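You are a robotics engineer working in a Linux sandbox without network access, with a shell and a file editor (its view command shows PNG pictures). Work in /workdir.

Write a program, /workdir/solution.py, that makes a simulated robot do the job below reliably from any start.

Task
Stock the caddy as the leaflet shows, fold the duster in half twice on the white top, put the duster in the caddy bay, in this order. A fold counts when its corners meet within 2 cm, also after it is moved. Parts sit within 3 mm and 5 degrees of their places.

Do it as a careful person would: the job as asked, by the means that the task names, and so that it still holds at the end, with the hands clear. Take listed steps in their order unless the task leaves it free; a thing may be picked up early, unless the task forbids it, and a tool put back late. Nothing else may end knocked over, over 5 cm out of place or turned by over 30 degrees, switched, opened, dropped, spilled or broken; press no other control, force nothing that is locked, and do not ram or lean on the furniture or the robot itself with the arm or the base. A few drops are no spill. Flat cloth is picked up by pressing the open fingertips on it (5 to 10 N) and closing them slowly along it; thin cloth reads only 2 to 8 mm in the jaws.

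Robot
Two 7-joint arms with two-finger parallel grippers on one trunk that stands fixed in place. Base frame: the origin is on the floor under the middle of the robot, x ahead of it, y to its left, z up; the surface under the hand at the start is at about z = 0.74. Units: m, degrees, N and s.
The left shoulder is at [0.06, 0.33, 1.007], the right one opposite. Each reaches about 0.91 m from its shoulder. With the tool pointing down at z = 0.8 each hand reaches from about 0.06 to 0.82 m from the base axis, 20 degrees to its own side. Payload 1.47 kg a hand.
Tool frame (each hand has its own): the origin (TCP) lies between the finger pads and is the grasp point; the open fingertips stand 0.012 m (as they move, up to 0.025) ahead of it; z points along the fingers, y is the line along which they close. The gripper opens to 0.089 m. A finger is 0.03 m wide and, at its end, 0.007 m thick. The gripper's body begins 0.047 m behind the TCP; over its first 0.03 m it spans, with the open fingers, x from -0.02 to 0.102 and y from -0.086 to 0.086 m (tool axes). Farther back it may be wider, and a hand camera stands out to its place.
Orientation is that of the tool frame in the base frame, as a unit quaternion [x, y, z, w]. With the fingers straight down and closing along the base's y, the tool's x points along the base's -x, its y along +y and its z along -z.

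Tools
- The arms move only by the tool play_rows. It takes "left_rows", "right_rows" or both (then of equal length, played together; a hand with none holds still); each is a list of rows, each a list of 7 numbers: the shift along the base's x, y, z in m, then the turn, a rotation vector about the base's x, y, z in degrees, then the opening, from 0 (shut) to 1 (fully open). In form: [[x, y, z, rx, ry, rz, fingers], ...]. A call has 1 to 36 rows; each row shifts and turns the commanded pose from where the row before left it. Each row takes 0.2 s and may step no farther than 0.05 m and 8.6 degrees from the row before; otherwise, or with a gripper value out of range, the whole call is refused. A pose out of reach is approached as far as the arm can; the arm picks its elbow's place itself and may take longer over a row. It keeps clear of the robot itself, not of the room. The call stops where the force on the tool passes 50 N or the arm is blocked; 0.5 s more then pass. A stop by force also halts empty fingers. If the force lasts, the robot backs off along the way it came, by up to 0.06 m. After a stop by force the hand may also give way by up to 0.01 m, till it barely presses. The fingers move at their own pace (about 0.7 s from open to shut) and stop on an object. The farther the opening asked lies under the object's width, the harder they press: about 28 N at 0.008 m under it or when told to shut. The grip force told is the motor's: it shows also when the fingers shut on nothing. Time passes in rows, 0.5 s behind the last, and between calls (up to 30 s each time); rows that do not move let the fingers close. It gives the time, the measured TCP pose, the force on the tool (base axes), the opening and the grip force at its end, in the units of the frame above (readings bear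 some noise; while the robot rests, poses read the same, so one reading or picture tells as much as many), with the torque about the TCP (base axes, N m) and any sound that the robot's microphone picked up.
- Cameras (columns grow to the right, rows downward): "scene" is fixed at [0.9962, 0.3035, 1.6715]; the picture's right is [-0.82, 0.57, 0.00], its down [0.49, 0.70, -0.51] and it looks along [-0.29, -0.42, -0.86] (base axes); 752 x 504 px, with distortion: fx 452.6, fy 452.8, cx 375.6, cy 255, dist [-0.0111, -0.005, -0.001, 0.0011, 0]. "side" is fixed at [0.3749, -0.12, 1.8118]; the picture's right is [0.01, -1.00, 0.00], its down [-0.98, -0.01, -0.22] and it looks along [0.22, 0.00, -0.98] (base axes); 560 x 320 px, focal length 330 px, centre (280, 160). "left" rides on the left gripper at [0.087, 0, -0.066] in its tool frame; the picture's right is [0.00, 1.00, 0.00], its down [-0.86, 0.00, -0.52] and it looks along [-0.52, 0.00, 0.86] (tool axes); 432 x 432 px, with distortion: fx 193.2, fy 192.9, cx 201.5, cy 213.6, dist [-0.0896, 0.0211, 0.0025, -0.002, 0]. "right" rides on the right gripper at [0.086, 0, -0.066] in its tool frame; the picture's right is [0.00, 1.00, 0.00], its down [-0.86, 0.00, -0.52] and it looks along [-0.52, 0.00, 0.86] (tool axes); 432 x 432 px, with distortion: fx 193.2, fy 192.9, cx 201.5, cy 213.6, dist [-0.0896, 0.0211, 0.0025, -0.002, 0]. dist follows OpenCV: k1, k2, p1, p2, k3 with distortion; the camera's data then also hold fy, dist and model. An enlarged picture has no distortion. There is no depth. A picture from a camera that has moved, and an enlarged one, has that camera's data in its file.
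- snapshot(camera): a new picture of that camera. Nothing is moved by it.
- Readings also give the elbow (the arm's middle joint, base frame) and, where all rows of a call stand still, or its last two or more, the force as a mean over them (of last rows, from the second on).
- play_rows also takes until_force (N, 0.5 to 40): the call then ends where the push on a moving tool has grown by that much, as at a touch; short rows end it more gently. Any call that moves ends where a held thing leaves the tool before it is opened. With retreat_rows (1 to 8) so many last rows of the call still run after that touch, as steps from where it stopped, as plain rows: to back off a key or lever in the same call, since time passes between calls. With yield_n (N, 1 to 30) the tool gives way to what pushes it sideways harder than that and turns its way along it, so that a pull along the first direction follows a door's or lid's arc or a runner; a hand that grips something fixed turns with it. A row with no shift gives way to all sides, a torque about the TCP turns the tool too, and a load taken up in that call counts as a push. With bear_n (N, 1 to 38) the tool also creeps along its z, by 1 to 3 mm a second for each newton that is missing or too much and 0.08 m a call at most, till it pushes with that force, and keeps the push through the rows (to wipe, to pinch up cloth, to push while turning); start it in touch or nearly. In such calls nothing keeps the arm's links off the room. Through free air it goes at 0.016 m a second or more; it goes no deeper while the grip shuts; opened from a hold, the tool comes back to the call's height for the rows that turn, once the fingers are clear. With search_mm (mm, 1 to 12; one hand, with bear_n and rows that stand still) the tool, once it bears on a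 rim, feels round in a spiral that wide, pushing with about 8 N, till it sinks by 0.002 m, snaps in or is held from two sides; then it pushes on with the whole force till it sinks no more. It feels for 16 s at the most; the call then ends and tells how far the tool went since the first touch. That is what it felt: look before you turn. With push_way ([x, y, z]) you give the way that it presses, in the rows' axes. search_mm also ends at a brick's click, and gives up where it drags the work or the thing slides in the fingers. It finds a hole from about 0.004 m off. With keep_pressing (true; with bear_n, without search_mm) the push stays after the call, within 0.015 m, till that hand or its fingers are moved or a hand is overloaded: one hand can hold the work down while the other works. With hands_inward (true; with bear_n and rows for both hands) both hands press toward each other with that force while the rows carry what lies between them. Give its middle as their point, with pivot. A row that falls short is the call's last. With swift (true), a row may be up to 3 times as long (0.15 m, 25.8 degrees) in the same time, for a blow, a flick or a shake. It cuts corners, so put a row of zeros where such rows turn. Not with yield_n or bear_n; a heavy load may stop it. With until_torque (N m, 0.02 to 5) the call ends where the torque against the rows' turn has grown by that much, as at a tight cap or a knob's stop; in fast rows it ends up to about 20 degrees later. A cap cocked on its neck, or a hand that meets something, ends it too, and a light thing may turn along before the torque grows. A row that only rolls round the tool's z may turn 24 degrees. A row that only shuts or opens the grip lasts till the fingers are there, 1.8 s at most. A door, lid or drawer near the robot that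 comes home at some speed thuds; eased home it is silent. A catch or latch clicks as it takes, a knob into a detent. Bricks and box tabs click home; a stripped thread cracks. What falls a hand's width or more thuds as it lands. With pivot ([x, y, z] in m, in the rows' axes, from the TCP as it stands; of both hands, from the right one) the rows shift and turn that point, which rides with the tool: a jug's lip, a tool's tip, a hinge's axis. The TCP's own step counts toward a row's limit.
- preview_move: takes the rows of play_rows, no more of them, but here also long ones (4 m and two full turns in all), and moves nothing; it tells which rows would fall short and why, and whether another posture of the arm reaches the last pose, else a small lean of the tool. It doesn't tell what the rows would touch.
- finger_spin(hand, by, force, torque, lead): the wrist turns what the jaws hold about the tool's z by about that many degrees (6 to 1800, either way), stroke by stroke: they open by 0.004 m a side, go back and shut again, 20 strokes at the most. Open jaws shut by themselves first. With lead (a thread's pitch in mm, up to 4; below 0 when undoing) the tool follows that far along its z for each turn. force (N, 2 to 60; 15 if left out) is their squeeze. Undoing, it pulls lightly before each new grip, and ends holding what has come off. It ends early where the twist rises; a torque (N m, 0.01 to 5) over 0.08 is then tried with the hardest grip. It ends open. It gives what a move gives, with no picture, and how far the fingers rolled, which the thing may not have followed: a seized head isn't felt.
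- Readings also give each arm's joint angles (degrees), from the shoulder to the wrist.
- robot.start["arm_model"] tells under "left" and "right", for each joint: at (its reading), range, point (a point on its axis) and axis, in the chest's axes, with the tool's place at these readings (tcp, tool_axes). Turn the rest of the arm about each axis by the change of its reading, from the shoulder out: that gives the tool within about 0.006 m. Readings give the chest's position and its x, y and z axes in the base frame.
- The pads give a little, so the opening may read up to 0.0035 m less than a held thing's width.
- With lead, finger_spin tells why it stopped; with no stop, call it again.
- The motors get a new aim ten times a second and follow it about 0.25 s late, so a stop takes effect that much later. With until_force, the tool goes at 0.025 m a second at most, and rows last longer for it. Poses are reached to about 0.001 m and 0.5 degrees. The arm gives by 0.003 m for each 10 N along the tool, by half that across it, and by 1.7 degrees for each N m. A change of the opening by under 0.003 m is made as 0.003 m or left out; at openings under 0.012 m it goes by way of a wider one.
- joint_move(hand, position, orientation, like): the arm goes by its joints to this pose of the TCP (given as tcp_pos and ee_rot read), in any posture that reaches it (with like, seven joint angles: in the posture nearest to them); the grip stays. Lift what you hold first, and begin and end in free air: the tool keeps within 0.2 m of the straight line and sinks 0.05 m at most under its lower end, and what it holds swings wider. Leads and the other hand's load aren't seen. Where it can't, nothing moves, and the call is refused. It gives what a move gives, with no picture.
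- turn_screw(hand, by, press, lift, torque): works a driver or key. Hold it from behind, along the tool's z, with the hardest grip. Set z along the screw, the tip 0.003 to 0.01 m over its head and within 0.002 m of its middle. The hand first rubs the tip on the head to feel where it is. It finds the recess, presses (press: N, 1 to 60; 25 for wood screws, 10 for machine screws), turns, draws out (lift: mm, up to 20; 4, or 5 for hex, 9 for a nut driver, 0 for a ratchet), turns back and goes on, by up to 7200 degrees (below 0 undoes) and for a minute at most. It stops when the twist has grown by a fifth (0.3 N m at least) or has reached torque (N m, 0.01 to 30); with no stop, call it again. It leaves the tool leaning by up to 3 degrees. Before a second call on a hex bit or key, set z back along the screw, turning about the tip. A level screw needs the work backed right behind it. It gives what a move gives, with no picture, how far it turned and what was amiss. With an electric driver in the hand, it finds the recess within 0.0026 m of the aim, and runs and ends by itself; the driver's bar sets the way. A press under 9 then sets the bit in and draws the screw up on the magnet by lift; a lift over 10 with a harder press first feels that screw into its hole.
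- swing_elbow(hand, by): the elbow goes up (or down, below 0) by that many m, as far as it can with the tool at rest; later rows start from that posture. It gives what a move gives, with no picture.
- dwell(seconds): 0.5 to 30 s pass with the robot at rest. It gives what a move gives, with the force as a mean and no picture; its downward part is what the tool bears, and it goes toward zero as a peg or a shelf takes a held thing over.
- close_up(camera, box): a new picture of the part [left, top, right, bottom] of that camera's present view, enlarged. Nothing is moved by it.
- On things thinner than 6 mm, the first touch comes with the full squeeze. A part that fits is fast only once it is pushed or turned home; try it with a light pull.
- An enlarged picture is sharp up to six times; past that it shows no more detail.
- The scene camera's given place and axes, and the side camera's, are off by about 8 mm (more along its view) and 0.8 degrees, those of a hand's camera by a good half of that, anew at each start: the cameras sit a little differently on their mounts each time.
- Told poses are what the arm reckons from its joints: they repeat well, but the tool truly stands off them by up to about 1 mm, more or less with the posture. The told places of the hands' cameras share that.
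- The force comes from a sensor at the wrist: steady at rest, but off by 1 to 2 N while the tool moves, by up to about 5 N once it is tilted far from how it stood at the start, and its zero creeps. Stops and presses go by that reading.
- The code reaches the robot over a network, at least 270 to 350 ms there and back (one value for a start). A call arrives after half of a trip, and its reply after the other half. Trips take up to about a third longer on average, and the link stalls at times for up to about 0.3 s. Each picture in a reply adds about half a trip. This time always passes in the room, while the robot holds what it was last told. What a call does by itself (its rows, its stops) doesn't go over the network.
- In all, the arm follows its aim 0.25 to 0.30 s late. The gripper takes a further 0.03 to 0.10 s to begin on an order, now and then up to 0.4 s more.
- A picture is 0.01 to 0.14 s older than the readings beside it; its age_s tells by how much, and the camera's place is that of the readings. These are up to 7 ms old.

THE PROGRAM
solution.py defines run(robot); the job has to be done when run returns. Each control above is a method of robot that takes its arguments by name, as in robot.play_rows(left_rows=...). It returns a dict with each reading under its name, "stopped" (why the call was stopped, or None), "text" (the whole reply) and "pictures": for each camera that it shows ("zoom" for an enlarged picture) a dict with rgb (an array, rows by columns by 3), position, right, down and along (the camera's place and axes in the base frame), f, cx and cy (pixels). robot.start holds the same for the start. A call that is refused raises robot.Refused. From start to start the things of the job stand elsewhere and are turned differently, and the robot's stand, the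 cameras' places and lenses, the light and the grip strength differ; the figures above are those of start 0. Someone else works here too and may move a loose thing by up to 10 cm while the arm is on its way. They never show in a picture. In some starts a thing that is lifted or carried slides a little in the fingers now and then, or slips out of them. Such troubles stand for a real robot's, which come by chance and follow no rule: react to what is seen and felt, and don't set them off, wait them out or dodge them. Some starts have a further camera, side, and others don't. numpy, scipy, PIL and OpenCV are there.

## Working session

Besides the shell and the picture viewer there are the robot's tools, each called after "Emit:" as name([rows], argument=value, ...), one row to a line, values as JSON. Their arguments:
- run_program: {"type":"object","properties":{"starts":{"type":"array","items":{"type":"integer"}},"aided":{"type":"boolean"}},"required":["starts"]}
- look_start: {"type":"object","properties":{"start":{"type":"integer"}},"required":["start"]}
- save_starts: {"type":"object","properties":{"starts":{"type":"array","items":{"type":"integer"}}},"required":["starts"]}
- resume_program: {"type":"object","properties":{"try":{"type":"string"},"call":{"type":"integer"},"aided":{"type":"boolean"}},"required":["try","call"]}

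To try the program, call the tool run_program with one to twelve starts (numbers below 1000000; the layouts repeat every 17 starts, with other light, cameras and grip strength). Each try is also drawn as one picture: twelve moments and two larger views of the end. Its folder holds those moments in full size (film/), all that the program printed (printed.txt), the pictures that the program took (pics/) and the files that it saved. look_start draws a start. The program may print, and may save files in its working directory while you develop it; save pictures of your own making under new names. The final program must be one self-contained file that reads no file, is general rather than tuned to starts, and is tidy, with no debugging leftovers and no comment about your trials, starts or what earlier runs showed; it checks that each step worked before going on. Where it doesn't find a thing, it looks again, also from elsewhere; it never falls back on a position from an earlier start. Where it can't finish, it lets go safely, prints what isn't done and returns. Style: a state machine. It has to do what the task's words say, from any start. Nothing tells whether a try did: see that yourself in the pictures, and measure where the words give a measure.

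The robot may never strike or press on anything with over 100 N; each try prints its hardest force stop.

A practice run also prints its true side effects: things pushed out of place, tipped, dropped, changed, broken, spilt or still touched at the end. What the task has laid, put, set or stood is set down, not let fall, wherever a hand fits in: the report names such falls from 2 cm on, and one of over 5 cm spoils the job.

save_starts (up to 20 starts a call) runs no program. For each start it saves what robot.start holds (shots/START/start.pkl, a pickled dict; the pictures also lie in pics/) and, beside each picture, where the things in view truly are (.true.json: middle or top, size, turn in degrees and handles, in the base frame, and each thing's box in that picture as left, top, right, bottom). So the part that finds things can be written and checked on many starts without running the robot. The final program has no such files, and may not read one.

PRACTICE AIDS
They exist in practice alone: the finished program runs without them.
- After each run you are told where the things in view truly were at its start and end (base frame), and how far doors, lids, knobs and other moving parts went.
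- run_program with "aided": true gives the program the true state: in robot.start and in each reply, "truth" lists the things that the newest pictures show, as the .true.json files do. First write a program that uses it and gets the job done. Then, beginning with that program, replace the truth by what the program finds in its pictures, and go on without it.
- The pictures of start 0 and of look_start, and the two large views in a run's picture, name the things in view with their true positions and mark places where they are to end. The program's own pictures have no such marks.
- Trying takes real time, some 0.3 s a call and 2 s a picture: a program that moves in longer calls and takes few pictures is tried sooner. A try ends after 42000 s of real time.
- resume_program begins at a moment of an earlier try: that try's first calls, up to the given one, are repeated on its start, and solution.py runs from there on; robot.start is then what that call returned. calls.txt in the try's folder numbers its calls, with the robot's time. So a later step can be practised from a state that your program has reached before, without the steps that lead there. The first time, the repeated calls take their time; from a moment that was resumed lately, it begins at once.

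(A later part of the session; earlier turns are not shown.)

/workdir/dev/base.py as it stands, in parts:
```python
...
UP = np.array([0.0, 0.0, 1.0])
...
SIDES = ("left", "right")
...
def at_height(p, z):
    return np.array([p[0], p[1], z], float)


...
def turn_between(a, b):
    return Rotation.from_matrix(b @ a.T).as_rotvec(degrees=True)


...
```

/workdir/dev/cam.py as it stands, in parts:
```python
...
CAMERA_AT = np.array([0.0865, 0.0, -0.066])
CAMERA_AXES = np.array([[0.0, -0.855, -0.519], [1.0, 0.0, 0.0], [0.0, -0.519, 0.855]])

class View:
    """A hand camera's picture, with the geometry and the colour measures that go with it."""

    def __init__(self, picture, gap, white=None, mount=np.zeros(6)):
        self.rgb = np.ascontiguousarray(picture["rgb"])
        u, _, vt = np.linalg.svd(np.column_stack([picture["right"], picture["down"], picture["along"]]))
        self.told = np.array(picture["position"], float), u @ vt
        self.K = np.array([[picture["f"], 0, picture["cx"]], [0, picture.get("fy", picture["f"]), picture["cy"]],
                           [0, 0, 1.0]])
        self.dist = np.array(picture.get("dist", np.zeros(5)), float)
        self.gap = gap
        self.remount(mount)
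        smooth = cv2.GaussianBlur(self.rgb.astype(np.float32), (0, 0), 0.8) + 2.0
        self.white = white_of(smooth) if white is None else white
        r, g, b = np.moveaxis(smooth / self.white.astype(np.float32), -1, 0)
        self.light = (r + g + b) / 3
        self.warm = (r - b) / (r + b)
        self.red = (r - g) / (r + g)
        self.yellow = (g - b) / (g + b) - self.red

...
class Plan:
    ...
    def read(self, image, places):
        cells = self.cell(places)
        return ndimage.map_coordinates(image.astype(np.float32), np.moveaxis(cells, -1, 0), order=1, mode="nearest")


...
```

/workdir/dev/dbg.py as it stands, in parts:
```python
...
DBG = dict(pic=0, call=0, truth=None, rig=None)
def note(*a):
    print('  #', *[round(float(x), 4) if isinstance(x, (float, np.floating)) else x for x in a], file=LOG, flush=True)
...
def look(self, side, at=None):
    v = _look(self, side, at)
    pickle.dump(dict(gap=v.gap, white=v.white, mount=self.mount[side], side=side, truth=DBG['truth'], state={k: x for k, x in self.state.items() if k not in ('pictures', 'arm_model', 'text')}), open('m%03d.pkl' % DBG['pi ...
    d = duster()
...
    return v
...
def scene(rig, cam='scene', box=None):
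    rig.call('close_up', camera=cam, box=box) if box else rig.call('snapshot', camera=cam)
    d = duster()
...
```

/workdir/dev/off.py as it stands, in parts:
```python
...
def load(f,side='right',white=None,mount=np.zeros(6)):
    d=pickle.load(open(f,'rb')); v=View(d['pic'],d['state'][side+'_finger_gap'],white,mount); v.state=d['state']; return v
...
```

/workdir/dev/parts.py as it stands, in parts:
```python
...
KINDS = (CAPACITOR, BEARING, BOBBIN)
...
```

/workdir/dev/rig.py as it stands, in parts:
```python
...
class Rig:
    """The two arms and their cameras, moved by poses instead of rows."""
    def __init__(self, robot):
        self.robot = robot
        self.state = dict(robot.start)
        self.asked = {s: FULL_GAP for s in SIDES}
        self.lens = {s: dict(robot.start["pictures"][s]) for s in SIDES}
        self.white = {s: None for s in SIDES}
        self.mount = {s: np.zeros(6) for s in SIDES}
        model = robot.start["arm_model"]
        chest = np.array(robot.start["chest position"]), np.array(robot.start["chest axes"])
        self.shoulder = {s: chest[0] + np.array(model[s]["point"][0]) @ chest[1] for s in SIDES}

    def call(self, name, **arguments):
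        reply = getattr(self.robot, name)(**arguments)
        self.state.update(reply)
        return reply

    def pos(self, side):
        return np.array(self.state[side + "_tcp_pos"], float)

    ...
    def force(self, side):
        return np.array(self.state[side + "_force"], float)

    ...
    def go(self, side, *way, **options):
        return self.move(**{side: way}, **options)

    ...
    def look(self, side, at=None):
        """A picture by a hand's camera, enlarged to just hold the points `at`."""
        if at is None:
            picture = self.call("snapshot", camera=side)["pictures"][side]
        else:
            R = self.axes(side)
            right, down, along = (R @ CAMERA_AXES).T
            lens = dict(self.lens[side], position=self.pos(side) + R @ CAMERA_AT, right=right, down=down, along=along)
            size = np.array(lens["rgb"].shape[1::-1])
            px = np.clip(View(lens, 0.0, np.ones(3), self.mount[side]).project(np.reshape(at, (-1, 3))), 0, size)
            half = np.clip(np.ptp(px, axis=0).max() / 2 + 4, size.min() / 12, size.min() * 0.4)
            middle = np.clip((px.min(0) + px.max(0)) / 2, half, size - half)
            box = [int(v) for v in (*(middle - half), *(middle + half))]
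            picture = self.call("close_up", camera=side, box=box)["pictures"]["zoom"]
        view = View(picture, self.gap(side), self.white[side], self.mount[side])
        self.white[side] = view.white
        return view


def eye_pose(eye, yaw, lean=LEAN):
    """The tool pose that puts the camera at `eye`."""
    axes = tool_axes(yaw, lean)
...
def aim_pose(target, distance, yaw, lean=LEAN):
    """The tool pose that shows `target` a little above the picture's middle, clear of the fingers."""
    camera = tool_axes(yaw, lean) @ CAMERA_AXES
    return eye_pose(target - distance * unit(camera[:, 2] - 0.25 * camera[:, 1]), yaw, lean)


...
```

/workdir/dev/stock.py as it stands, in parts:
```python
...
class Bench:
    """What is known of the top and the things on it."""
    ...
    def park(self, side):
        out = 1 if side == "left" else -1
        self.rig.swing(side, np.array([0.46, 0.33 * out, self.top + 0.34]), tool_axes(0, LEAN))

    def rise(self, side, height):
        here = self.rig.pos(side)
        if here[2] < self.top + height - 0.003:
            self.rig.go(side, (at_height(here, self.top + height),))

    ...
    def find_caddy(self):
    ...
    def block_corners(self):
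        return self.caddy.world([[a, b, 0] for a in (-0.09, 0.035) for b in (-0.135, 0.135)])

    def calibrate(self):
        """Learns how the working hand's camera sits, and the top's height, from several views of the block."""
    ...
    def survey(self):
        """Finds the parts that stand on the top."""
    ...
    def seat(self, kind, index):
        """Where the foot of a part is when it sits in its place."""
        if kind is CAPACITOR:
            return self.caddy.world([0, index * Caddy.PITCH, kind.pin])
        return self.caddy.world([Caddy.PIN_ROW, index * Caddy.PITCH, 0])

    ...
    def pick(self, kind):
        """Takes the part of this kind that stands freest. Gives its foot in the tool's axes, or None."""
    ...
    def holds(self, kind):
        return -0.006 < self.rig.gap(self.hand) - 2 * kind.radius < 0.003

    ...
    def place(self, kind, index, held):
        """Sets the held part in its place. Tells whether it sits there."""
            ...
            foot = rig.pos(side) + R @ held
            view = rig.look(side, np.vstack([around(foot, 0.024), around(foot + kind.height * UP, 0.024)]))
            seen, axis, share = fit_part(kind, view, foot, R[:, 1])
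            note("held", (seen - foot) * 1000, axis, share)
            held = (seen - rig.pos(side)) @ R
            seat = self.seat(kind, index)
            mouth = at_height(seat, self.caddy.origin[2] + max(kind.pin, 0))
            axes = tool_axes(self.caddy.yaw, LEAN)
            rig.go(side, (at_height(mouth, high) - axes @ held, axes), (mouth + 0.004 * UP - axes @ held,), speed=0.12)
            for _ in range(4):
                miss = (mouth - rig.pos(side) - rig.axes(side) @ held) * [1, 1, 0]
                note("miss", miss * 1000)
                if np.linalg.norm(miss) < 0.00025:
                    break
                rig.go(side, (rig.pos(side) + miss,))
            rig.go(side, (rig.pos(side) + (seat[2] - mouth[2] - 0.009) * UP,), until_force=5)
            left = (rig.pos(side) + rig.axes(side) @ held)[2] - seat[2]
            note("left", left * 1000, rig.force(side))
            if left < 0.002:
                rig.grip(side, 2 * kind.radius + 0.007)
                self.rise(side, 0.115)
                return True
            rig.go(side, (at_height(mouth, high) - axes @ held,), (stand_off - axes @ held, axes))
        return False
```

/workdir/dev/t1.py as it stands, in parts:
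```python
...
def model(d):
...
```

```bash
cd /workdir/dev; cat dbg.py e4.py off.py mont.py show; ls /workdir/runs /workdir/runs/007_start6 /workdir/runs/007_start6/pics | head -150; head -30 /workdir/runs/007_start6/calls.txt
```

```text
import pickle, os, traceback
np.set_printoptions(precision=4, suppress=True, linewidth=250)
T0 = time.time()
LOG = open('log.txt', 'a')
DBG = dict(pic=0, call=0, truth=None, rig=None)
def note(*a):
    print('  #', *[round(float(x), 4) if isinstance(x, (float, np.floating)) else x for x in a], file=LOG, flush=True)
def duster():
    for t in DBG['truth'] or []:
        if t['name'] == 'duster':
            return t
_call, _look = Rig.call, Rig.look
def call(self, name, **kw):
    DBG['rig'] = self
    try:
        r = _call(self, name, **kw)
    except Exception as e:
        print('REFUSED', name, e, file=LOG, flush=True); DBG['call'] += 1
        raise
    DBG['call'] += 1
    if r.get('truth'): DBG['truth'] = r['truth']
    if r.get('pictures'):
        DBG['pic'] = DBG['call']
    else:
        s = self.state
        hs = [h for h in SIDES if h + '_rows' in kw or kw.get('hand') == h] or SIDES
        ex = [l[:170] for l in r['text'].split('\n') if not l.startswith(('time_s', 'left_', 'right_', 'chest')) and 'joints allow' not in l and 'changed by as much' not in l]
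        print(DBG['call'], name[:5], 't%s/%.0f' % (s['time_s'], time.time() - T0), *['|%s%s F%s g%.1f/%.0f J%s' % (h[0], self.pos(h), self.force(h), 1e3 * self.gap(h), s[h + '_grasp_force'], np.round(s[h + '_joint angles']).astype(int).tolist()) for h in hs], 'TOUCH' if 'changed by as much' in r['text'] else '', ex or '', file=LOG, flush=True)
    return r
def look(self, side, at=None):
    v = _look(self, side, at)
    pickle.dump(dict(gap=v.gap, white=v.white, mount=self.mount[side], side=side, truth=DBG['truth'], state={k: x for k, x in self.state.items() if k not in ('pictures', 'arm_model', 'text')}), open('m%03d.pkl' % DBG['pic'], 'wb'))
    d = duster()
    if DBG.get('cloth'): print(DBG['call'], 'pic', side, (d['own_corners'], d['lies_open']) if d and DBG.get('cloth') else '', file=LOG, flush=True)
    return v
Rig.call, Rig.look = call, look
def scene(rig, cam='scene', box=None):
    rig.call('close_up', camera=cam, box=box) if box else rig.call('snapshot', camera=cam)
    d = duster()
    print(DBG['call'], 'pic', cam, (d['own_corners'], d['lies_open']) if d else '', file=LOG, flush=True)
def run(robot):
    rig = Rig(robot)
    b = Bench(rig)
    b.find_caddy(); b.calibrate(); b.survey()
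    fails = 0
    for kind in KINDS:
        for index in kind.seats:
            while True:
                held = b.pick(kind)
                if held is not None:
                    if b.place(kind, index, held):
                        b.seated.add((kind, index)); break
                    note('PLACE FAILED'); scene(rig); b.rise('right', 0.14); rig.grip('right', FULL_GAP); rig.look('right')
                fails += 1
                if fails > 3: return
                note('RETRY'); b.survey()
    rig.go('right', aim_pose(b.caddy.origin, 0.2, 0)); rig.look('right', b.block_corners())
    b.park('right')
import sys,pickle,glob,os,json
for _f in ['base','cam','caddy','parts','cloth']:
    if os.path.exists(f'/workdir/dev/{_f}.py'): exec(open(f'/workdir/dev/{_f}.py').read())
sys.path.insert(0,'/workdir/dev')
from mont import mont
np.set_printoptions(precision=4, suppress=True, linewidth=200)
def load(f,side='right',white=None,mount=np.zeros(6)):
    d=pickle.load(open(f,'rb')); v=View(d['pic'],d['state'][side+'_finger_gap'],white,mount); v.state=d['state']; return v
def grid(im,x0,y0,res,step,sx=1,sy=1):
    im=im.copy()
    for k in range(-200,200):
        u=int(round((k*step-x0)*sx/res)); v=int(round((k*step-y0)*sy/res))
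        if 0<=u<im.shape[1]:
            im[:,u]=im[:,u]*0.6+np.array([0,255,255])*0.4; cv2.putText(im,'%g'%round(k*step*1000),(u+2,10),0,0.35,(255,0,0),1)
        if 0<=v<im.shape[0]:
            im[v]=im[v]*0.6+np.array([0,255,255])*0.4; cv2.putText(im,'%g'%round(k*step*1000),(2,v-2),0,0.35,(255,0,0),1)
    return im
def gray(a,lo,hi): return cv2.cvtColor(np.clip((a-lo)/(hi-lo)*255,0,255).astype(np.uint8),cv2.COLOR_GRAY2BGR)
def pic(run,n):
    d=glob.glob(f'/workdir/runs/{run}*')[0]
    f=glob.glob(f'{d}/pics/{n:03d}_*.png')[0]
    p=json.load(open(f[:-4]+'.json')); p['rgb']=cv2.imread(f)[:,:,::-1]
    m=pickle.load(open(f'{d}/m{n:03d}.pkl','rb')) if os.path.exists(f'{d}/m{n:03d}.pkl') else dict(gap=0.089,white=None,mount=np.zeros(6))
    v=View(p,m['gap'],m['white'],m['mount']); v.meta=m; return v
def note(*a): pass
import sys,cv2,numpy as np
def mont(ims,cols,h=None,out='/workdir/v/a.png',names=None):
    ims=[cv2.imread(i) if isinstance(i,str) else i for i in ims]
    h=h or max(i.shape[0] for i in ims)
    ims=[cv2.resize(i,(round(i.shape[1]*h/i.shape[0]),h),interpolation=cv2.INTER_AREA if i.shape[0]>h else cv2.INTER_CUBIC) for i in ims]
    if names:
        for i,n in zip(ims,names): cv2.putText(i,str(n),(4,16),0,0.55,(255,255,0),2)
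    rows=[np.hstack(ims[k:k+cols]) for k in range(0,len(ims),cols)]
    w=max(r.shape[1] for r in rows)
    cv2.imwrite(out,np.vstack([np.pad(r,((0,0),(0,w-r.shape[1]),(0,0))) for r in rows]))
if __name__=='__main__':
    d=sys.argv[1]; cols=int(sys.argv[2]); h=int(sys.argv[3])
    import glob,os
    fs=[f for n in sys.argv[4:] for f in sorted(glob.glob(f'{d}/{n}.png'))]
    mont(fs,cols,h,names=[os.path.basename(f)[:-4] for f in fs])
#!/usr/bin/env python3
import sys,glob
sys.path.insert(0,'/workdir/dev')
from mont import mont
# show cols height run:n,n,a-b ...
fs=[];names=[]
for a in sys.argv[3:]:
    run,ns=a.split(':'); d=glob.glob(f'/workdir/runs/{run}')+glob.glob(f'/workdir/runs/{run}*'); d=d[0]
    for n in ns.split(','):
        for k in (range(int(n.split('-')[0]),int(n.split('-')[1])+1) if '-' in n else [int(n)]):
            for f in glob.glob(f'{d}/pics/{k:03d}_*.png')[:1]: fs.append(f); names.append(f"{run.split('start')[-1]}:{k}")
mont(fs,int(sys.argv[1]),int(sys.argv[2]),names=names)
/workdir/runs:
002_start7
003_start7
004_start7
005_start0
005_start20
005_start6
006_start6
007_start3
007_start6

/workdir/runs/007_start6:
calls.txt
film
film.png
log.txt
m003.pkl
m006.pkl
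m008.pkl
m010.pkl
m012.pkl
m014.pkl
m016.pkl
m018.pkl
m021.pkl
m023.pkl
m025.pkl
m027.pkl
m029.pkl
m034.pkl
m035.pkl
m048.pkl
m050.pkl
m055.pkl
m056.pkl
m064.pkl
m065.pkl
m073.pkl
m074.pkl
m084.pkl
m086.pkl
m091.pkl
m092.pkl
m102.pkl
m104.pkl
m109.pkl
m110.pkl
m118.pkl
m119.pkl
m127.pkl
m128.pkl
m138.pkl
m141.pkl
m143.pkl
m145.pkl
m147.pkl
m149.pkl
m154.pkl
m155.pkl
m159.pkl
m160.pkl
m168.pkl
m169.pkl
m177.pkl
m178.pkl
m189.pkl
m191.pkl
m193.pkl
m195.pkl
m197.pkl
m199.pkl
m201.pkl
pics
printed.txt
solution.py

/workdir/runs/007_start6/pics:
000_left.json
000_left.png
000_right.json
000_right.png
000_scene.json
000_scene.png
000_side.json
000_side.png
004_left.json
004_left.png
008_right.json
008_right.png
010_zoom.json
010_zoom.png
013_zoom.json
013_zoom.png
015_zoom.json
015_zoom.png
018_zoom.json
018_zoom.png
020_zoom.json
020_zoom.png
023_zoom.json
023_zoom.png
026_zoom.json
026_zoom.png
029_zoom.json
029_zoom.png
032_zoom.json
032_zoom.png
034_zoom.json
034_zoom.png
037_zoom.json
037_zoom.png
043_zoom.json
043_zoom.png
044_zoom.json
044_zoom.png
060_zoom.json
060_zoom.png
063_zoom.json
063_zoom.png
069_zoom.json
069_zoom.png
070_zoom.json
070_zoom.png
080_zoom.json
080_zoom.png
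081_zoom.json
081_zoom.png
091_zoom.json
091_zoom.png
092_zoom.json
092_zoom.png
104_zoom.json
104_zoom.png
106_zoom.json
106_zoom.png
113_zoom.json
113_zoom.png
114_zoom.json
114_zoom.png
126_zoom.json
126_zoom.png
128_zoom.json
128_zoom.png
134_zoom.json
134_zoom.png
135_zoom.json
135_zoom.png
144_zoom.json
144_zoom.png
145_zoom.json
1 4.0 s joint_move
2 5.3 s play_rows
3 5.6 s snapshot
4 9.7 s joint_move
5 10.9 s play_rows
6 11.3 s snapshot
7 15.4 s play_rows
8 15.7 s close_up
9 18.0 s play_rows
10 18.3 s close_up
11 19.9 s play_rows
12 20.3 s close_up
13 23.3 s play_rows
14 23.6 s close_up
15 25.9 s play_rows
16 26.2 s close_up
17 28.6 s play_rows
18 29.0 s close_up
19 31.2 s play_rows
20 33.5 s play_rows
21 33.8 s close_up
22 36.8 s play_rows
23 37.1 s close_up
24 39.7 s play_rows
25 40.2 s close_up
26 43.1 s play_rows
27 43.5 s close_up
28 45.4 s play_rows
29 45.8 s close_up
30 48.0 s play_rows
```

```bash
cd /workdir/runs/007_start6; sed -n 45,200p log.txt | cut -c1-190
```

```text
  # close look [ 0.5871 -0.2132  0.7396] 0.8125
  # pick capacitor 17.5061 0.0386 0.0061
49 play_ t77.1/62 |r[ 0.5835 -0.2135  0.8243] F[-1.1  0.8 -0.2] g38.9/0 J[-6, 16, 15, 138, -16, -4, 6]  
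  # last look [ 0.177  -0.6463 -0.    ] 0.6458
51 play_ t79.6/64 |r[ 0.585  -0.2136  0.7993] F[-1.1  1.1 -0.1] g38.9/0 J[1, 20, 8, 138, -16, -8, 6]  
52 play_ t81.4/65 |r[ 0.5843 -0.2144  0.7992] F[-1.2  0.9 -0.3] g26.6/27 J[1, 20, 8, 138, -16, -8, 6]  
53 play_ t83.7/67 |r[ 0.5855 -0.2142  0.8666] F[-1.2  1.  -0.7] g26.6/27 J[-18, 10, 28, 138, -10, 3, 1]  
54 play_ t86.3/70 |r[ 0.8246 -0.3273  0.8672] F[-1.1  0.9 -1. ] g26.6/27 J[-8, 47, 10, 77, -14, 27, 8]  
  # caddy [ 0.8567 -0.3748  0.7676] 0.3184 0.8197
  # held [ 0.1172 -0.7498 -0.5154] [0.0078 0.0001 1.    ] 1.0
57 play_ t89.0/74 |r[ 0.8539 -0.3259  0.8318] F[-0.8  1.  -0.1] g26.6/27 J[-6, 57, 9, 65, -13, 28, 7]  
  # miss [-0.4882 -0.0793 -0.    ]
58 play_ t90.1/76 |r[ 0.8537 -0.3262  0.8319] F[-1.1  0.9 -0.3] g26.6/27 J[-6, 57, 9, 65, -13, 29, 7]  
  # miss [-0.1735  0.2463 -0.    ]
59 play_ t91.2/76 |r[ 0.8531 -0.326   0.8319] F[-1.   0.9 -0.3] g26.6/27 J[-6, 57, 9, 66, -13, 28, 7]  
  # miss [ 0.4265  0.0463 -0.    ]
60 play_ t92.3/77 |r[ 0.8532 -0.3259  0.8318] F[-1.1  1.  -0.3] g26.6/26 J[-6, 57, 9, 66, -13, 28, 7]  
  # miss [ 0.3265 -0.0537 -0.    ]
61 play_ t93.4/78 |r[ 0.854  -0.3261  0.8316] F[-1.1  1.  -0.3] g26.6/28 J[-6, 57, 9, 65, -13, 28, 7]  
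62 play_ t94.9/79 |r[ 0.8537 -0.3261  0.8261] F[-0.9  1.2 -0.4] g26.6/27 J[-6, 58, 9, 65, -13, 28, 7] TOUCH 
  # left 20.3731 [-0.9  1.2 -0.4]
63 play_ t96.2/81 |r[ 0.8259 -0.3269  0.8699] F[-1.   0.9  0.1] g26.6/27 J[-7, 47, 10, 77, -13, 27, 8]  
  # caddy [ 0.857  -0.375   0.7676] 0.3108 0.8498
  # held [-1.042  -0.191  -1.5843] [0.0169 0.     0.9999] 1.0
66 play_ t98.9/84 |r[ 0.8547 -0.3252  0.8315] F[-1.   1.1 -0.5] g26.6/27 J[-6, 57, 10, 65, -12, 28, 6]  
  # miss [-0.0119 -1.3631 -0.    ]
67 play_ t100.0/85 |r[ 0.8542 -0.3267  0.8315] F[-1.   1.  -0.4] g26.6/27 J[-6, 57, 10, 65, -12, 28, 6]  
  # miss [ 0.6088  0.1093 -0.    ]
68 play_ t101.1/86 |r[ 0.8552 -0.327   0.8309] F[-1.   1.1 -0.4] g26.6/27 J[-6, 58, 10, 65, -12, 28, 6]  
  # miss [-0.3912  0.4093 -0.    ]
69 play_ t102.2/87 |r[ 0.8544 -0.3265  0.8313] F[-1.   1.  -0.3] g26.6/27 J[-6, 57, 10, 65, -12, 28, 6]  
  # miss [ 0.2881 -0.0631 -0.    ]
70 play_ t103.2/88 |r[ 0.8543 -0.3267  0.831 ] F[-1.   1.1 -0.4] g26.6/27 J[-6, 57, 10, 65, -12, 28, 6]  
71 play_ t104.8/89 |r[ 0.8555 -0.3272  0.8271] F[-1.3  1.2  0.5] g26.6/27 J[-6, 58, 9, 65, -12, 28, 6] TOUCH 
  # left 19.7997 [-1.3  1.2  0.5]
72 play_ t106.9/91 |r[ 0.826  -0.3259  0.8699] F[-1.1  1.2 -0.4] g26.6/27 J[-6, 47, 9, 76, -12, 28, 8]  
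  # caddy [ 0.8568 -0.3748  0.7676] 0.4029 0.8319
  # held [ 0.7707 -0.2648 -0.8074] [0.0033 0.     1.    ] 0.9688
75 play_ t110.4/95 |r[ 0.8537 -0.3263  0.8341] F[-1.   1.  -0.1] g26.6/27 J[-5, 57, 8, 66, -12, 28, 7]  
  # miss [-0.1377  0.5791 -0.    ]
76 play_ t111.4/96 |r[ 0.8538 -0.3249  0.8335] F[-1.1  1.2 -0.6] g26.6/27 J[-5, 57, 8, 66, -12, 28, 7]  
  # miss [-0.2052 -0.8208 -0.    ]
77 play_ t112.5/97 |r[ 0.8535 -0.326   0.8332] F[-1.1  1.3 -0.6] g26.6/27 J[-5, 57, 8, 66, -12, 28, 7]  
  # miss [ 0.0948  0.2792 -0.    ]
78 play_ t113.6/99 |r[ 0.8536 -0.326   0.8334] F[-1.1  1.2 -0.5] g26.6/27 J[-5, 57, 8, 66, -12, 28, 7]  
  # miss [-0.0052  0.2792 -0.    ]
79 play_ t114.7/100 |r[ 0.8536 -0.3259  0.8333] F[-1.   1.4 -0.4] g26.6/28 J[-5, 57, 8, 66, -12, 28, 7]  
80 play_ t117.0/102 |r[ 0.8534 -0.3255  0.8051] F[-1.   1.2  0.5] g26.6/27 J[-5, 59, 8, 66, -12, 26, 7] TOUCH 
  # left -3.0015 [-1.   1.2  0.5]
81 play_ t118.5/103 |r[ 0.8534 -0.3255  0.8051] F[-1.2  1.1  0.1] g33.5/0 J[-5, 60, 8, 66, -12, 26, 7]  
82 play_ t119.8/104 |r[ 0.8537 -0.3253  0.8545] F[-1.5  1.2 -0.6] g33.5/0 J[-5, 55, 9, 66, -12, 30, 6]  
83 play_ t122.3/106 |r[ 0.6163 -0.0827  0.8548] F[-1.   0.6 -0.3] g88.9/0 J[26, 21, -4, 121, -26, 8, 34]  
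  # close look [ 0.6671 -0.0685  0.7396] 1.0
  # pick capacitor 28.3104 0.0386 0.0077
85 play_ t124.6/108 |r[ 0.6641 -0.0677  0.825 ] F[-1.5  1.3 -0.6] g38.5/0 J[8, 34, 15, 110, -19, 9, 7]  
  # last look [ 0.1748 -0.4609 -0.    ] 0.7083
87 play_ t127.0/110 |r[ 0.6649 -0.0698  0.7985] F[-1.5  0.6 -0.6] g38.5/0 J[10, 37, 12, 110, -20, 5, 8]  
88 play_ t129.0/111 |r[ 0.6647 -0.0696  0.7986] F[-1.6  1.1 -0.6] g26.6/26 J[10, 37, 12, 110, -20, 5, 8]  
89 play_ t130.7/113 |r[ 0.6643 -0.0699  0.8664] F[-1.3  1.1 -1. ] g26.6/26 J[5, 29, 18, 110, -17, 13, 5]  
90 play_ t133.5/115 |r[ 0.8268 -0.3753  0.866 ] F[-0.9  1.1 -0.4] g26.6/27 J[-12, 48, 12, 76, -11, 27, 2]  
  # caddy [ 0.8565 -0.3748  0.7676] 0.2557 0.785
  # held [ 0.3758 -0.6512  0.4382] [0.0064 0.0001 1.    ] 0.9688
93 play_ t136.3/119 |r[ 0.8532 -0.374   0.8314] F[-1.1  1.2  0.1] g26.6/27 J[-10, 57, 11, 65, -12, 28, 1]  
  # miss [ 0.1258 -0.2944 -0.    ]
94 play_ t137.4/120 |r[ 0.8531 -0.374   0.8308] F[-1.1  1.1 -0.5] g26.6/26 J[-10, 57, 11, 65, -12, 28, 1]  
  # miss [ 0.2562 -0.2941 -0.    ]
95 play_ t138.4/121 |r[ 0.8541 -0.3744  0.8308] F[-1.   1.1 -0.4] g26.6/26 J[-10, 58, 11, 65, -12, 28, 1]  
  # miss [-0.7438  0.1059 -0.    ]
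96 play_ t139.5/122 |r[ 0.8531 -0.3742  0.8306] F[-1.1  1.1 -0.4] g26.6/26 J[-10, 57, 11, 65, -12, 28, 1]  
  # miss [ 0.2562 -0.0941 -0.    ]
97 play_ t140.6/123 |r[ 0.8532 -0.3741  0.8305] F[-1.   1.1 -0.6] g26.6/26 J[-10, 57, 11, 65, -12, 28, 1]  
98 play_ t142.7/125 |r[ 0.8537 -0.3738  0.803 ] F[-1.8  1.1  2.9] g26.3/26 J[-10, 60, 10, 65, -12, 26, 2]  
  # left -1.1511 [-1.8  1.1  2.9]
99 play_ t144.2/127 |r[ 0.8529 -0.3743  0.7998] F[-1.1  1.  -0.1] g33.5/0 J[-10, 60, 10, 65, -12, 26, 2]  
100 play_ t145.4/127 |r[ 0.8526 -0.3746  0.8536] F[-0.9  1.1 -0.9] g33.5/0 J[-10, 55, 11, 65, -11, 30, 1]  
101 play_ t149.4/130 |r[0.636  0.0259 0.8554] F[-1.2  1.1 -0.5] g88.9/0 J[33, 32, -2, 103, -24, 18, 38]  
  # close look [0.6855 0.0415 0.7396] 1.0
  # pick capacitor 15.7205 0.0386 0.0209
103 play_ t152.2/132 |r[0.6825 0.042  0.8254] F[-1.3  1.  -0.5] g38.5/0 J[30, 43, 1, 90, -25, 19, 37]  
  # last look [ 0.4871 -0.4311 -0.    ] 0.7292
105 play_ t154.7/134 |r[0.6828 0.0401 0.7993] F[-1.2  1.  -0.4] g38.5/0 J[31, 46, -1, 89, -26, 17, 38]  
106 play_ t157.0/135 |r[0.683  0.0404 0.7995] F[-1.1  0.8  2. ] g26.6/27 J[31, 46, 0, 89, -25, 17, 38]  
107 play_ t158.6/137 |r[0.6823 0.0407 0.8671] F[-1.4  1.1 -0.8] g26.6/27 J[29, 39, 3, 89, -23, 24, 34]  
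108 play_ t162.3/140 |r[ 0.8277 -0.4213  0.8674] F[-0.9  1.6 -0.4] g26.6/27 J[-16, 49, 12, 74, -8, 28, -4]  
  # caddy [ 0.8562 -0.3745  0.7676] 0.4685 0.741
  # held [-0.4254 -2.5919 -1.0434] [-0.0026 -0.      1.    ] 1.0
111 play_ t165.0/143 |r[ 0.8534 -0.4216  0.8322] F[-0.9  0.9 -0.6] g26.6/27 J[-14, 59, 11, 63, -8, 29, -4]  
  # miss [ 0.6547  1.8482 -0.    ]
112 play_ t166.1/144 |r[ 0.854  -0.4201  0.8319] F[-1.1  1.  -0.3] g26.6/27 J[-13, 59, 11, 63, -8, 30, -4]  
  # miss [ 0.0547  0.3482 -0.    ]
113 play_ t167.2/145 |r[ 0.854  -0.42    0.8319] F[-1.   1.1 -0.3] g26.6/27 J[-14, 59, 11, 63, -8, 30, -4]  
  # miss [ 0.0547  0.2482 -0.    ]
114 play_ t168.2/146 |r[ 0.8541 -0.4184  0.832 ] F[-0.8  1.1 -0.3] g26.6/26 J[-13, 59, 11, 63, -8, 30, -4]  
  # miss [-0.0453 -1.3518 -0.    ]
115 play_ t169.3/147 |r[ 0.8534 -0.4208  0.8316] F[-0.9  1.2 -0.4] g26.6/27 J[-14, 59, 11, 63, -8, 29, -4]  
116 play_ t170.9/149 |r[ 0.8545 -0.4209  0.8271] F[-1.2  0.8  0.8] g26.6/26 J[-14, 59, 10, 62, -8, 29, -4] TOUCH 
  # left 20.5733 [-1.2  0.8  0.8]
117 play_ t172.2/150 |r[ 0.8267 -0.4194  0.87  ] F[-0.5  1.4  0.2] g26.6/27 J[-16, 49, 12, 74, -8, 28, -5]  
  # caddy [ 0.8563 -0.3752  0.7676] 0.325 0.7706
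  # held [-0.4921  0.7268 -0.8837] [0.0026 0.     1.    ] 0.9688
120 play_ t175.1/153 |r[ 0.8539 -0.4217  0.832 ] F[-0.8  1.2 -0.3] g26.6/27 J[-14, 59, 11, 62, -7, 30, -6]  
  # miss [ 0.8418 -0.01   -0.    ]
121 play_ t176.2/154 |r[ 0.8546 -0.4224  0.8316] F[-0.8  1.1 -0.3] g26.6/27 J[-14, 59, 11, 62, -7, 30, -6]  
  # miss [ 0.1414  0.5695 -0.    ]
122 play_ t177.3/155 |r[ 0.8551 -0.4213  0.8316] F[-0.9  1.2 -0.3] g26.6/27 J[-14, 59, 11, 62, -7, 30, -6]  
  # miss [-0.3582 -0.41   -0.    ]
123 play_ t178.3/156 |r[ 0.8551 -0.4214  0.8314] F[-1.   1.  -0.3] g26.6/27 J[-14, 59, 11, 62, -7, 30, -6]  
  # miss [-0.3586 -0.4305 -0.    ]
124 play_ t179.4/157 |r[ 0.8537 -0.4222  0.8323] F[-1.   1.1 -0.5] g26.6/27 J[-14, 59, 11, 62, -7, 30, -6]  
125 play_ t181.0/158 |r[ 0.8535 -0.4221  0.8265] F[-1.   1.2 -0.4] g26.6/28 J[-14, 59, 11, 62, -7, 30, -6] TOUCH 
  # left 19.0648 [-1.   1.2 -0.4]
126 play_ t183.1/160 |r[ 0.8281 -0.421   0.8692] F[-1.   1.  -0.3] g26.6/27 J[-15, 49, 11, 74, -7, 29, -5]  
  # caddy [ 0.8564 -0.3749  0.7676] 0.3599 0.8193
  # held [ 1.1126  1.2504 -0.0508] [-0.0018 -0.      1.    ] 1.0
129 play_ t185.8/163 |r[ 0.8534 -0.4215  0.8346] F[-1.1  1.1 -0.3] g26.6/27 J[-13, 58, 10, 63, -7, 29, -5]  
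  # miss [ 0.0352 -0.6335 -0.    ]
130 play_ t187.7/165 |r[ 0.8531 -0.4224  0.8331] F[-1.   0.9 -0.4] g26.6/27 J[-14, 58, 10, 63, -7, 30, -5]  
  # miss [ 0.335   0.1454 -0.    ]
131 play_ t188.7/166 |r[ 0.8531 -0.4223  0.8331] F[-0.9  1.1 -0.4] g26.6/27 J[-14, 58, 10, 63, -7, 30, -5]  
  # miss [ 0.335   0.0454 -0.    ]
132 play_ t189.8/167 |r[ 0.8531 -0.4224  0.833 ] F[-0.9  1.1 -0.3] g26.6/27 J[-14, 58, 10, 63, -7, 30, -5]  
  # miss [ 0.335   0.1454 -0.    ]
133 play_ t190.9/167 |r[ 0.8531 -0.4224  0.8331] F[-0.9  1.1 -0.3] g26.6/26 J[-14, 58, 10, 63, -7, 30, -5]  
134 play_ t193.4/170 |r[ 0.8532 -0.4226  0.8052] F[-0.9  1.2  0.3] g26.6/27 J[-13, 61, 10, 63, -7, 27, -5] TOUCH 
  # left -2.2627 [-0.9  1.2  0.3]
135 play_ t194.9/171 |r[ 0.8533 -0.4225  0.8051] F[-0.8  1.   0.1] g33.5/0 J[-13, 61, 10, 63, -7, 27, -5]  
136 play_ t196.3/172 |r[ 0.8532 -0.4222  0.8545] F[-1.   1.   0.1] g33.5/0 J[-14, 56, 10, 63, -7, 32, -5]  
137 play_ t199.3/174 |r[ 0.5961 -0.1146  0.8543] F[-0.5  0.9 -0.3] g88.9/0 J[30, 17, -10, 128, -24, 6, 34]  
  # RETRY
139 play_ t200.9/175 |r[ 0.5955 -0.1139  0.8598] F[-0.9  1.1 -0.3] g88.9/0 J[29, 16, -9, 128, -23, 7, 33]  
140 play_ t202.6/176 |r[ 0.6179 -0.1998  0.9685] F[-0.7  1.   0.1] g88.9/0 J[23, 3, -9, 124, -16, 24, 27]  
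142 play_ t205.8/179 |r[ 0.6184 -0.0006  0.9697] F[-0.7  1.1 -0.1] g88.9/0 J[36, 19, -3, 102, -26, 37, 53]  
144 play_ t208.1/180 |r[ 0.5184 -0.1001  0.9689] F[-0.6  1.3  0.3] g88.9/0 J[34, -6, -4, 133, -31, 30, 54]  
  # survey [('capacitor', [0.692, -0.143], 1.0), ('bearing', [0.584, -0.136], 1.0), ('bobbin', [0.586, -0.029], 1.0), ('bobbin', [0.656, -0.202], 1.0), ('bearing', [0.643, -0.127], 0.99), ('
146 play_ t212.0/184 |r[ 0.6391 -0.1477  0.8542] F[-0.9  1.  -0.3] g88.9/0 J[22, 21, -6, 122, -23, 8, 33]  
  # close look [ 0.6917 -0.1429  0.7396] 1.0
  # pick capacitor 6.5111 0.0386 0.0248
148 play_ t214.1/186 |r[ 0.6898 -0.1434  0.8252] F[-0.8  1.2 -0.2] g38.9/0 J[19, 32, -3, 110, -20, 9, 29]  
  # last look [ 0.4051 -0.308  -0.    ] 0.7083
150 play_ t216.9/188 |r[ 0.6885 -0.1433  0.7992] F[-0.6  0.8  0. ] g38.9/0 J[20, 35, -6, 110, -21, 5, 30]  
151 play_ t220.0/191 |r[ 0.6889 -0.1434  0.7991] F[-0.9  1.2  1.5] g26.6/27 J[20, 35, -5, 110, -21, 5, 30]  
152 play_ t221.6/192 |r[ 0.688  -0.1437  0.8671] F[-0.9  0.9 -0.5] g26.6/28 J[17, 27, -1, 110, -19, 14, 27]  
153 play_ t224.6/195 |r[ 0.8262 -0.471   0.8658] F[-0.9  1.  -0.7] g26.6/27 J[-20, 51, 12, 71, -5, 29, -11]  
  # caddy [ 0.8558 -0.3754  0.7676] 0.6772 0.7328
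  # held [ 0.7744 -1.0235 -0.8568] [-0.0035 -0.      1.    ] 0.9688
156 play_ t227.3/198 |r[ 0.8536 -0.4705  0.8318] F[-0.8  0.9 -0.3] g26.6/27 J[-18, 61, 12, 58, -5, 33, -12]  
  # miss [ 0.1873  0.0544 -0.    ]
157 play_ t229.0/200 |r[ 0.8538 -0.4704  0.8267] F[-0.8  1.3 -0.7] g26.6/28 J[-18, 62, 12, 57, -5, 32, -12] TOUCH 
  # left 20.7079 [-0.8  1.3 -0.7]
158 play_ t230.4/201 |r[ 0.8253 -0.47    0.8684] F[-0.8  0.9 -0.7] g26.6/26 J[-20, 50, 13, 71, -4, 30, -12]  
  # caddy [ 0.8558 -0.3751  0.7676] 0.5635 0.7405
  # held [ 0.1658  0.2187 -0.3362] [0.006  0.0001 1.    ] 1.0
161 play_ t233.1/204 |r[ 0.8537 -0.4708  0.8326] F[-0.8  0.8 -0.4] g26.6/26 J[-18, 61, 12, 58, -5, 32, -12]  
  # miss [-0.4949  0.3934 -0.    ]
162 play_ t234.2/205 |r[ 0.8526 -0.4701  0.8317] F[-0.9  0.8 -0.6] g26.6/27 J[-18, 61, 12, 59, -5, 32, -12]  
  # miss [ 0.6051 -0.3066 -0.    ]
```

```bash
cd /workdir/dev; python3 - <<'E'
import pickle,numpy as np
from scipy.spatial.transform import Rotation
np.set_printoptions(precision=5,suppress=True,linewidth=200)
for s in (0,3,9):
    d=pickle.load(open(f'/workdir/shots/{s}/start.pkl','rb'))
    for side in ('left','right'):
        p=d['pictures'][side]; R=Rotation.from_quat(d[side+'_ee_rot']).as_matrix()
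        print(d[side+'_tcp_pos'],d[side+'_ee_rot'],p['position'],p['right'],(np.array(p['position'])-d[side+'_tcp_pos'])@R,(R.T@np.column_stack([p['right'],p['down'],p['along']])).ravel())
print(list(d.keys())); print({k:v for k,v in p.items() if k!='rgb'})
E
cat /workdir/runs/007_start6/pics/043_zoom.json
```

```text
[0.4465, 0.1199, 1.0385] [-0.002, 1.0, 0.0, -0.001] [0.3608 0.1192 1.1045] [-0.0013  1.     -0.0003] [ 0.08583 -0.00036 -0.06583] [-0.0027  -0.85476 -0.51891  1.      -0.00202 -0.00167  0.0003  -0.51891  0.85476]
[0.6022, -0.2871, 1.0077] [-0.001, 1.0, 0.0, 0.0] [ 0.5158 -0.2864  1.0741] [0.0003 1.     0.0007] [ 0.0864   0.00087 -0.0664 ] [-0.0023  -0.855   -0.5186   1.      -0.00241 -0.00054 -0.0007  -0.5186   0.855  ]
[0.431, 0.1671, 1.0578] [0.0, 1.0, 0.001, 0.001] [0.3438 0.1668 1.1236] [0.0019 1.     0.0026] [ 0.08707 -0.00017 -0.06597] [-0.0019  -0.85584 -0.51729  1.      -0.00196 -0.00051 -0.0006  -0.51729  0.85584]
[0.4, -0.2339, 1.0495] [0.0, 1.0, -0.001, 0.001] [ 0.3142 -0.234   1.1159] [ 0.0018  1.     -0.0007] [ 0.08567 -0.00023 -0.06657] [-0.0018  -0.85594 -0.51709  1.      -0.00234  0.00011 -0.0013  -0.51709  0.85594]
[0.4304, 0.1714, 1.062] [-0.001, 1.0, -0.001, 0.001] [0.3436 0.1709 1.1279] [-0.0013  1.     -0.0011] [ 0.08667 -0.00046 -0.06607] [-0.0007  -0.85653 -0.51619  1.      -0.00115  0.00038 -0.0009  -0.51619  0.85653]
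[0.3831, -0.2602, 1.0923] [0.0, 1.0, 0.0, 0.001] [ 0.297  -0.2602  1.1583] [ 0.0002  1.     -0.0009] [ 0.08597  0.      -0.06617] [-0.0002  -0.85584 -0.51729  1.       0.0003  -0.0008   0.0009  -0.51729  0.85574]
['stopped', 'text', 'time_s', 'left_tcp_pos', 'left_ee_rot', 'left_force', 'left_torque', 'left_finger_gap', 'left_grasp_force', 'left_joint angles', 'left_elbow', 'right_tcp_pos', 'right_ee_rot', 'right_force', 'right_torque', 'right_finger_gap', 'right_grasp_force', 'right_joint angles', 'right_elbow', 'chest position', 'chest axes', 'pictures', 'arm_model']
{'position': array([ 0.297 , -0.2602,  1.1583]), 'right': array([ 0.0002,  1.    , -0.0009]), 'down': array([0.8548, 0.0003, 0.519 ]), 'along': array([ 0.519 , -0.0008, -0.8547]), 'f': 193.2, 'cx': 201.5, 'cy': 213.6, 'fy': 192.9, 'dist': array([-0.0896,  0.0211,  0.0025, -0.002 ,  0.    ]), 'model': 'radial', 'age_s': 0.052}
{"position": [0.8664, -0.2781, 0.9678], "right": [0.012, -0.9999, 0.0054], "down": [-0.9998, -0.0119, 0.0181], "along": [-0.018, -0.0056, -0.9998], "f": 303.8, "cx": 68.3, "cy": 165.0, "age_s": 0.017}
```

```bash
cd /workdir/dev; python3 - <<'E'
import pickle,numpy as np,glob,json
from scipy.spatial.transform import Rotation
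np.set_printoptions(precision=2,suppress=True,linewidth=200)
exec(open('base.py').read()); exec(open('cam.py').read())
d='/workdir/runs/007_start6'
ms=sorted(glob.glob(d+'/m*.pkl')); ps=[f for f in sorted(glob.glob(d+'/pics/*.json')) if '/000_' not in f]
print(len(ms),len(ps))
for m,p in list(zip(ms,ps))[1:45]:
    M=pickle.load(open(m,'rb')); P=json.load(open(p)); s=M['state']
    R=Rotation.from_quat(s['right_ee_rot']).as_matrix()
    C=np.column_stack([P['right'],P['down'],P['along']]); Rt=C@CAMERA_AXES.T
    u,_,vt=np.linalg.svd(Rt); Rt=u@vt
    tcp=np.array(P['position'])-Rt@CAMERA_AT
    print(m[-7:-4],(tcp-s['right_tcp_pos'])*1000,turn_between(R,Rt), tcp*1000)
E
```

```text
56 57
006 [ 0.7  -0.86  0.37] [ 0.11 -0.1   0.01] [ 460.5  -330.86 1080.37]
008 [ 0.53 -1.08 -0.91] [ 0.03 -0.23  0.  ] [ 771.03 -372.78  861.89]
010 [ 0.57 -0.96 -0.11] [ 0.17 -0.07 -0.13] [ 796.27 -434.66  862.69]
012 [ 0.03 -3.15 -0.22] [ 0.11  0.07 -0.07] [ 775.53 -469.35  857.18]
014 [ 0.48 -0.92  0.13] [-0.01 -0.22  0.05] [ 792.78 -375.12  857.63]
016 [ 1.03  0.4  -0.38] [-0.03 -0.04  0.28] [ 795.83 -311.7   863.12]
018 [ 0.63 -0.62  0.63] [-0.08 -0.06 -0.  ] [ 775.33 -276.42  856.93]
021 [ 1.15 -0.66  1.94] [ 0.12 -0.11 -0.11] [ 617.65 -200.06  969.44]
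023 [ 0.16 -0.63  0.26] [ 0.02 -0.13  0.03] [619.96  -1.53 971.16]
025 [ 0.58 -0.66  0.51] [ 0.09 -0.09  0.01] [518.58 -99.76 969.11]
027 [ 0.64 -0.59  0.37] [ 0.02 -0.24  0.01] [ 490.94 -217.49  854.37]
029 [ 0.42 -0.74 -0.02] [ 0.03 -0.21  0.11] [ 538.82 -208.14  825.48]
034 [ 0.29 -0.54  0.73] [ 0.09 -0.09  0.08] [ 824.89 -279.14  867.23]
035 [ 0.29 -0.44  0.73] [ 0.09 -0.1   0.08] [ 824.89 -279.04  867.23]
048 [ 0.37 -0.55  0.23] [ 0.08 -0.13  0.12] [ 535.27 -220.45  854.63]
050 [ 0.46 -0.68  0.63] [ 0.1  -0.11  0.17] [ 583.96 -214.18  824.93]
055 [ 0.5  -0.56  0.51] [ 0.05 -0.1   0.08] [ 825.1  -327.86  867.71]
056 [ 0.47 -0.46  0.32] [ 0.06 -0.08  0.09] [ 825.07 -327.76  867.52]
064 [-0.09 -0.17 -1.36] [0.02 0.06 0.09] [ 825.81 -327.07  868.54]
065 [-0.2  -0.56 -1.55] [0.02 0.07 0.08] [ 825.7  -327.46  868.35]
073 [ 0.49 -0.78 -0.14] [ 0.03 -0.23  0.03] [ 826.49 -326.68  869.76]
074 [ 0.49 -0.78 -0.04] [ 0.03 -0.23  0.03] [ 826.49 -326.68  869.86]
084 [-0.32  0.77 -0.18] [ 0.16 -0.01  0.39] [615.98 -81.93 854.62]
086 [ 0.15 -1.06  0.24] [ 0.09 -0.08  0.06] [664.25 -68.76 825.24]
091 [ 0.12 -0.63  1.17] [-0.11 -0.28 -0.11] [ 826.92 -375.93  867.17]
092 [ 0.05 -0.33  0.8 ] [-0.1  -0.24 -0.08] [ 826.85 -375.63  866.8 ]
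102 [ 0.47 -0.71  0.41] [ 0.01 -0.25  0.12] [636.47  25.19 855.81]
104 [ 0.48 -0.69 -0.02] [ 0.03 -0.12 -0.01] [682.98  41.31 825.38]
109 [-0.72 -2.37 -0.47] [-0.01 -0.09 -0.15] [ 826.98 -423.67  866.93]
110 [-0.59 -2.25 -0.08] [-0.05 -0.11 -0.15] [ 827.11 -423.55  867.32]
118 [-0.68 -1.44 -1.54] [-0.03  0.11 -0.02] [ 826.02 -420.84  868.46]
119 [-0.83 -1.57 -0.96] [-0.04  0.09  0.01] [ 825.87 -420.97  869.04]
127 [ 0.47 -0.33  0.1 ] [ 0.04 -0.08  0.01] [ 828.57 -421.33  869.3 ]
128 [ 0.47 -0.33  0.1 ] [ 0.04 -0.08  0.01] [ 828.57 -421.33  869.3 ]
138 [-0.47  0.1   0.68] [0.07 0.03 0.19] [ 595.63 -114.5   854.98]
141 [ 0.36 -0.54  0.92] [-0.   -0.19  0.08] [ 618.26 -200.34  969.42]
143 [ 0.5  -0.57  0.45] [-0.07 -0.16 -0.01] [618.9   -1.17 970.15]
145 [ 0.   -1.11  1.06] [-0.   -0.05  0.09] [ 518.4  -101.21  969.96]
147 [ 0.47 -0.5   0.38] [ 0.03 -0.2   0.04] [ 639.57 -148.2   854.58]
149 [ 0.17 -0.26  0.31] [ 0.08 -0.16  0.12] [ 689.97 -143.66  825.51]
154 [ 0.37 -0.87  0.71] [ 0.04 -0.12  0.1 ] [ 826.57 -471.87  866.51]
155 [ 0.38 -0.81  0.91] [ 0.02 -0.12  0.11] [ 826.58 -471.81  866.71]
159 [ 0.57 -0.65  0.52] [ 0.07 -0.08  0.03] [ 825.87 -470.65  868.92]
160 [ 0.67 -0.56  0.32] [ 0.07 -0.09  0.03] [ 825.97 -470.56  868.72]
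```

```bash
cd /workdir/dev; python3 - <<'E'
import re
s=open('rig.py').read()
s=s.replace('''        self.shoulder = {s: chest[0] + np.array(model[s]["point"][0]) @ chest[1] for s in SIDES}
''','''        self.shoulder = {s: chest[0] + np.array(model[s]["point"][0]) @ chest[1] for s in SIDES}
        self.tool_in_camera = {}
        for s in SIDES:
            centre, axes = camera_pose(self.lens[s])
            self.tool_in_camera[s] = (self.pos(s) - centre) @ axes, axes.T @ self.axes(s)
''')
s=s.replace('''        self.white[side] = view.white
        return view
''','''        self.white[side] = view.white
        (centre, axes), (offset, twist) = view.told, self.tool_in_camera[side]
        self.state[side + "_tcp_pos"] = centre + axes @ offset
        self.state[side + "_ee_rot"] = Rotation.from_matrix(axes @ twist).as_quat()
        return view
''')
open('rig.py','w').write(s)
s=open('cam.py').read()
s=s.replace('''        u, _, vt = np.linalg.svd(np.column_stack([picture["right"], picture["down"], picture["along"]]))
        self.told = np.array(picture["position"], float), u @ vt
''','''        self.told = camera_pose(picture)
''')
s=s.replace('''class View:''','''def camera_pose(picture):
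    u, _, vt = np.linalg.svd(np.column_stack([picture["right"], picture["down"], picture["along"]]))
    return np.array(picture["position"], float), u @ vt


class View:''')
open('cam.py','w').write(s)
s=open('stock.py').read()
a=s.index('            rig.go(side, (at_height(mouth, high) - axes @ held, axes), (mouth + 0.004')
b=s.index('            if left < 0.002:')
s=s[:a]+'''            rig.go(side, (at_height(mouth, high) - axes @ held, axes), (mouth + 0.005 * UP - axes @ held,), speed=0.12,
                   settle=1)
            note("miss", (mouth - rig.pos(side) - rig.axes(side) @ held) * 1000)
            rig.go(side, (seat - 0.004 * UP - axes @ held, axes), until_force=4)
            left = (rig.pos(side) + rig.axes(side) @ held)[2] - seat[2]
            note("left", left * 1000, rig.force(side))
            if left > 0.002:
                rig.go(side, (None,), least=2, bear_n=10, search_mm=4, push_way=[0, 0, -1])
                left = (rig.pos(side) + rig.axes(side) @ held)[2] - seat[2]
                note("searched", left * 1000, rig.force(side), (seat - rig.pos(side) - rig.axes(side) @ held) * 1000)
'''+s[b:]
open('stock.py','w').write(s)

s=open('dbg.py').read()
s=s.replace("""        DBG['pic'] = DBG['call']
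""","""        DBG['pic'] = DBG['call']
        p = dict(list(r['pictures'].values())[0]); os.makedirs('c', exist_ok=True)
        cv2.imwrite('c/%03d.png' % DBG['pic'], p.pop('rgb')[:, :, ::-1], [cv2.IMWRITE_PNG_COMPRESSION, 1]); pickle.dump(p, open('c/%03d.pkl' % DBG['pic'], 'wb'))
""").replace("open('m%03d.pkl' % DBG['pic']","open('c/m%03d.pkl' % DBG['pic']")
s=s.replace("if DBG.get('cloth'): print(DBG['call'], 'pic', side,","print(DBG['call'], 'pic', side,")
open('dbg.py','w').write(s)
s=open('off.py').read()
a=s.index("    f=glob.glob(f'{d}/pics"); b=s.index("    v=View(p,m['gap']")
s=s[:a]+'''    p=pickle.load(open(f'{d}/c/{n:03d}.pkl','rb')); p['rgb']=cv2.imread(f'{d}/c/{n:03d}.png')[:,:,::-1]
    m=pickle.load(open(f'{d}/c/m{n:03d}.pkl','rb')) if os.path.exists(f'{d}/c/m{n:03d}.pkl') else dict(gap=0.089,white=None,mount=np.zeros(6))
'''+s[b:]
open('off.py','w').write(s)
s=open('show').read()
s=s.replace("glob.glob(f'{d}/pics/{k:03d}_*.png')[:1]","glob.glob(f'{d}/c/{k:03d}.png')[:1]")
open('show','w').write(s)
E
cat > e4.py <<'E'
def run(robot):
    rig = Rig(robot)
    b = Bench(rig)
    try:
        b.find_caddy(); b.calibrate(); b.survey()
        fails = 0
        for kind in KINDS:
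            for index in kind.seats:
                while True:
                    held = b.pick(kind)
                    if held is not None:
                        if b.place(kind, index, held):
                            b.seated.add((kind, index)); break
                        note('PLACE FAILED'); rig.look('right'); scene(rig); b.rise('right', 0.25); rig.look('right')
                        if b.holds(kind): return
                    fails += 1
                    if fails > 5: return
                    note('RETRY'); b.survey()
        rig.go('right', aim_pose(b.caddy.origin, 0.2, 0)); rig.look('right', b.block_corners())
        b.park('right')
    except Exception:
        note(traceback.format_exc())
    finally:
        print('seated', len(b.seated))
E
./mk base.py cam.py caddy.py parts.py rig.py stock.py dbg.py e4.py
```

```text
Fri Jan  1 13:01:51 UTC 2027
```

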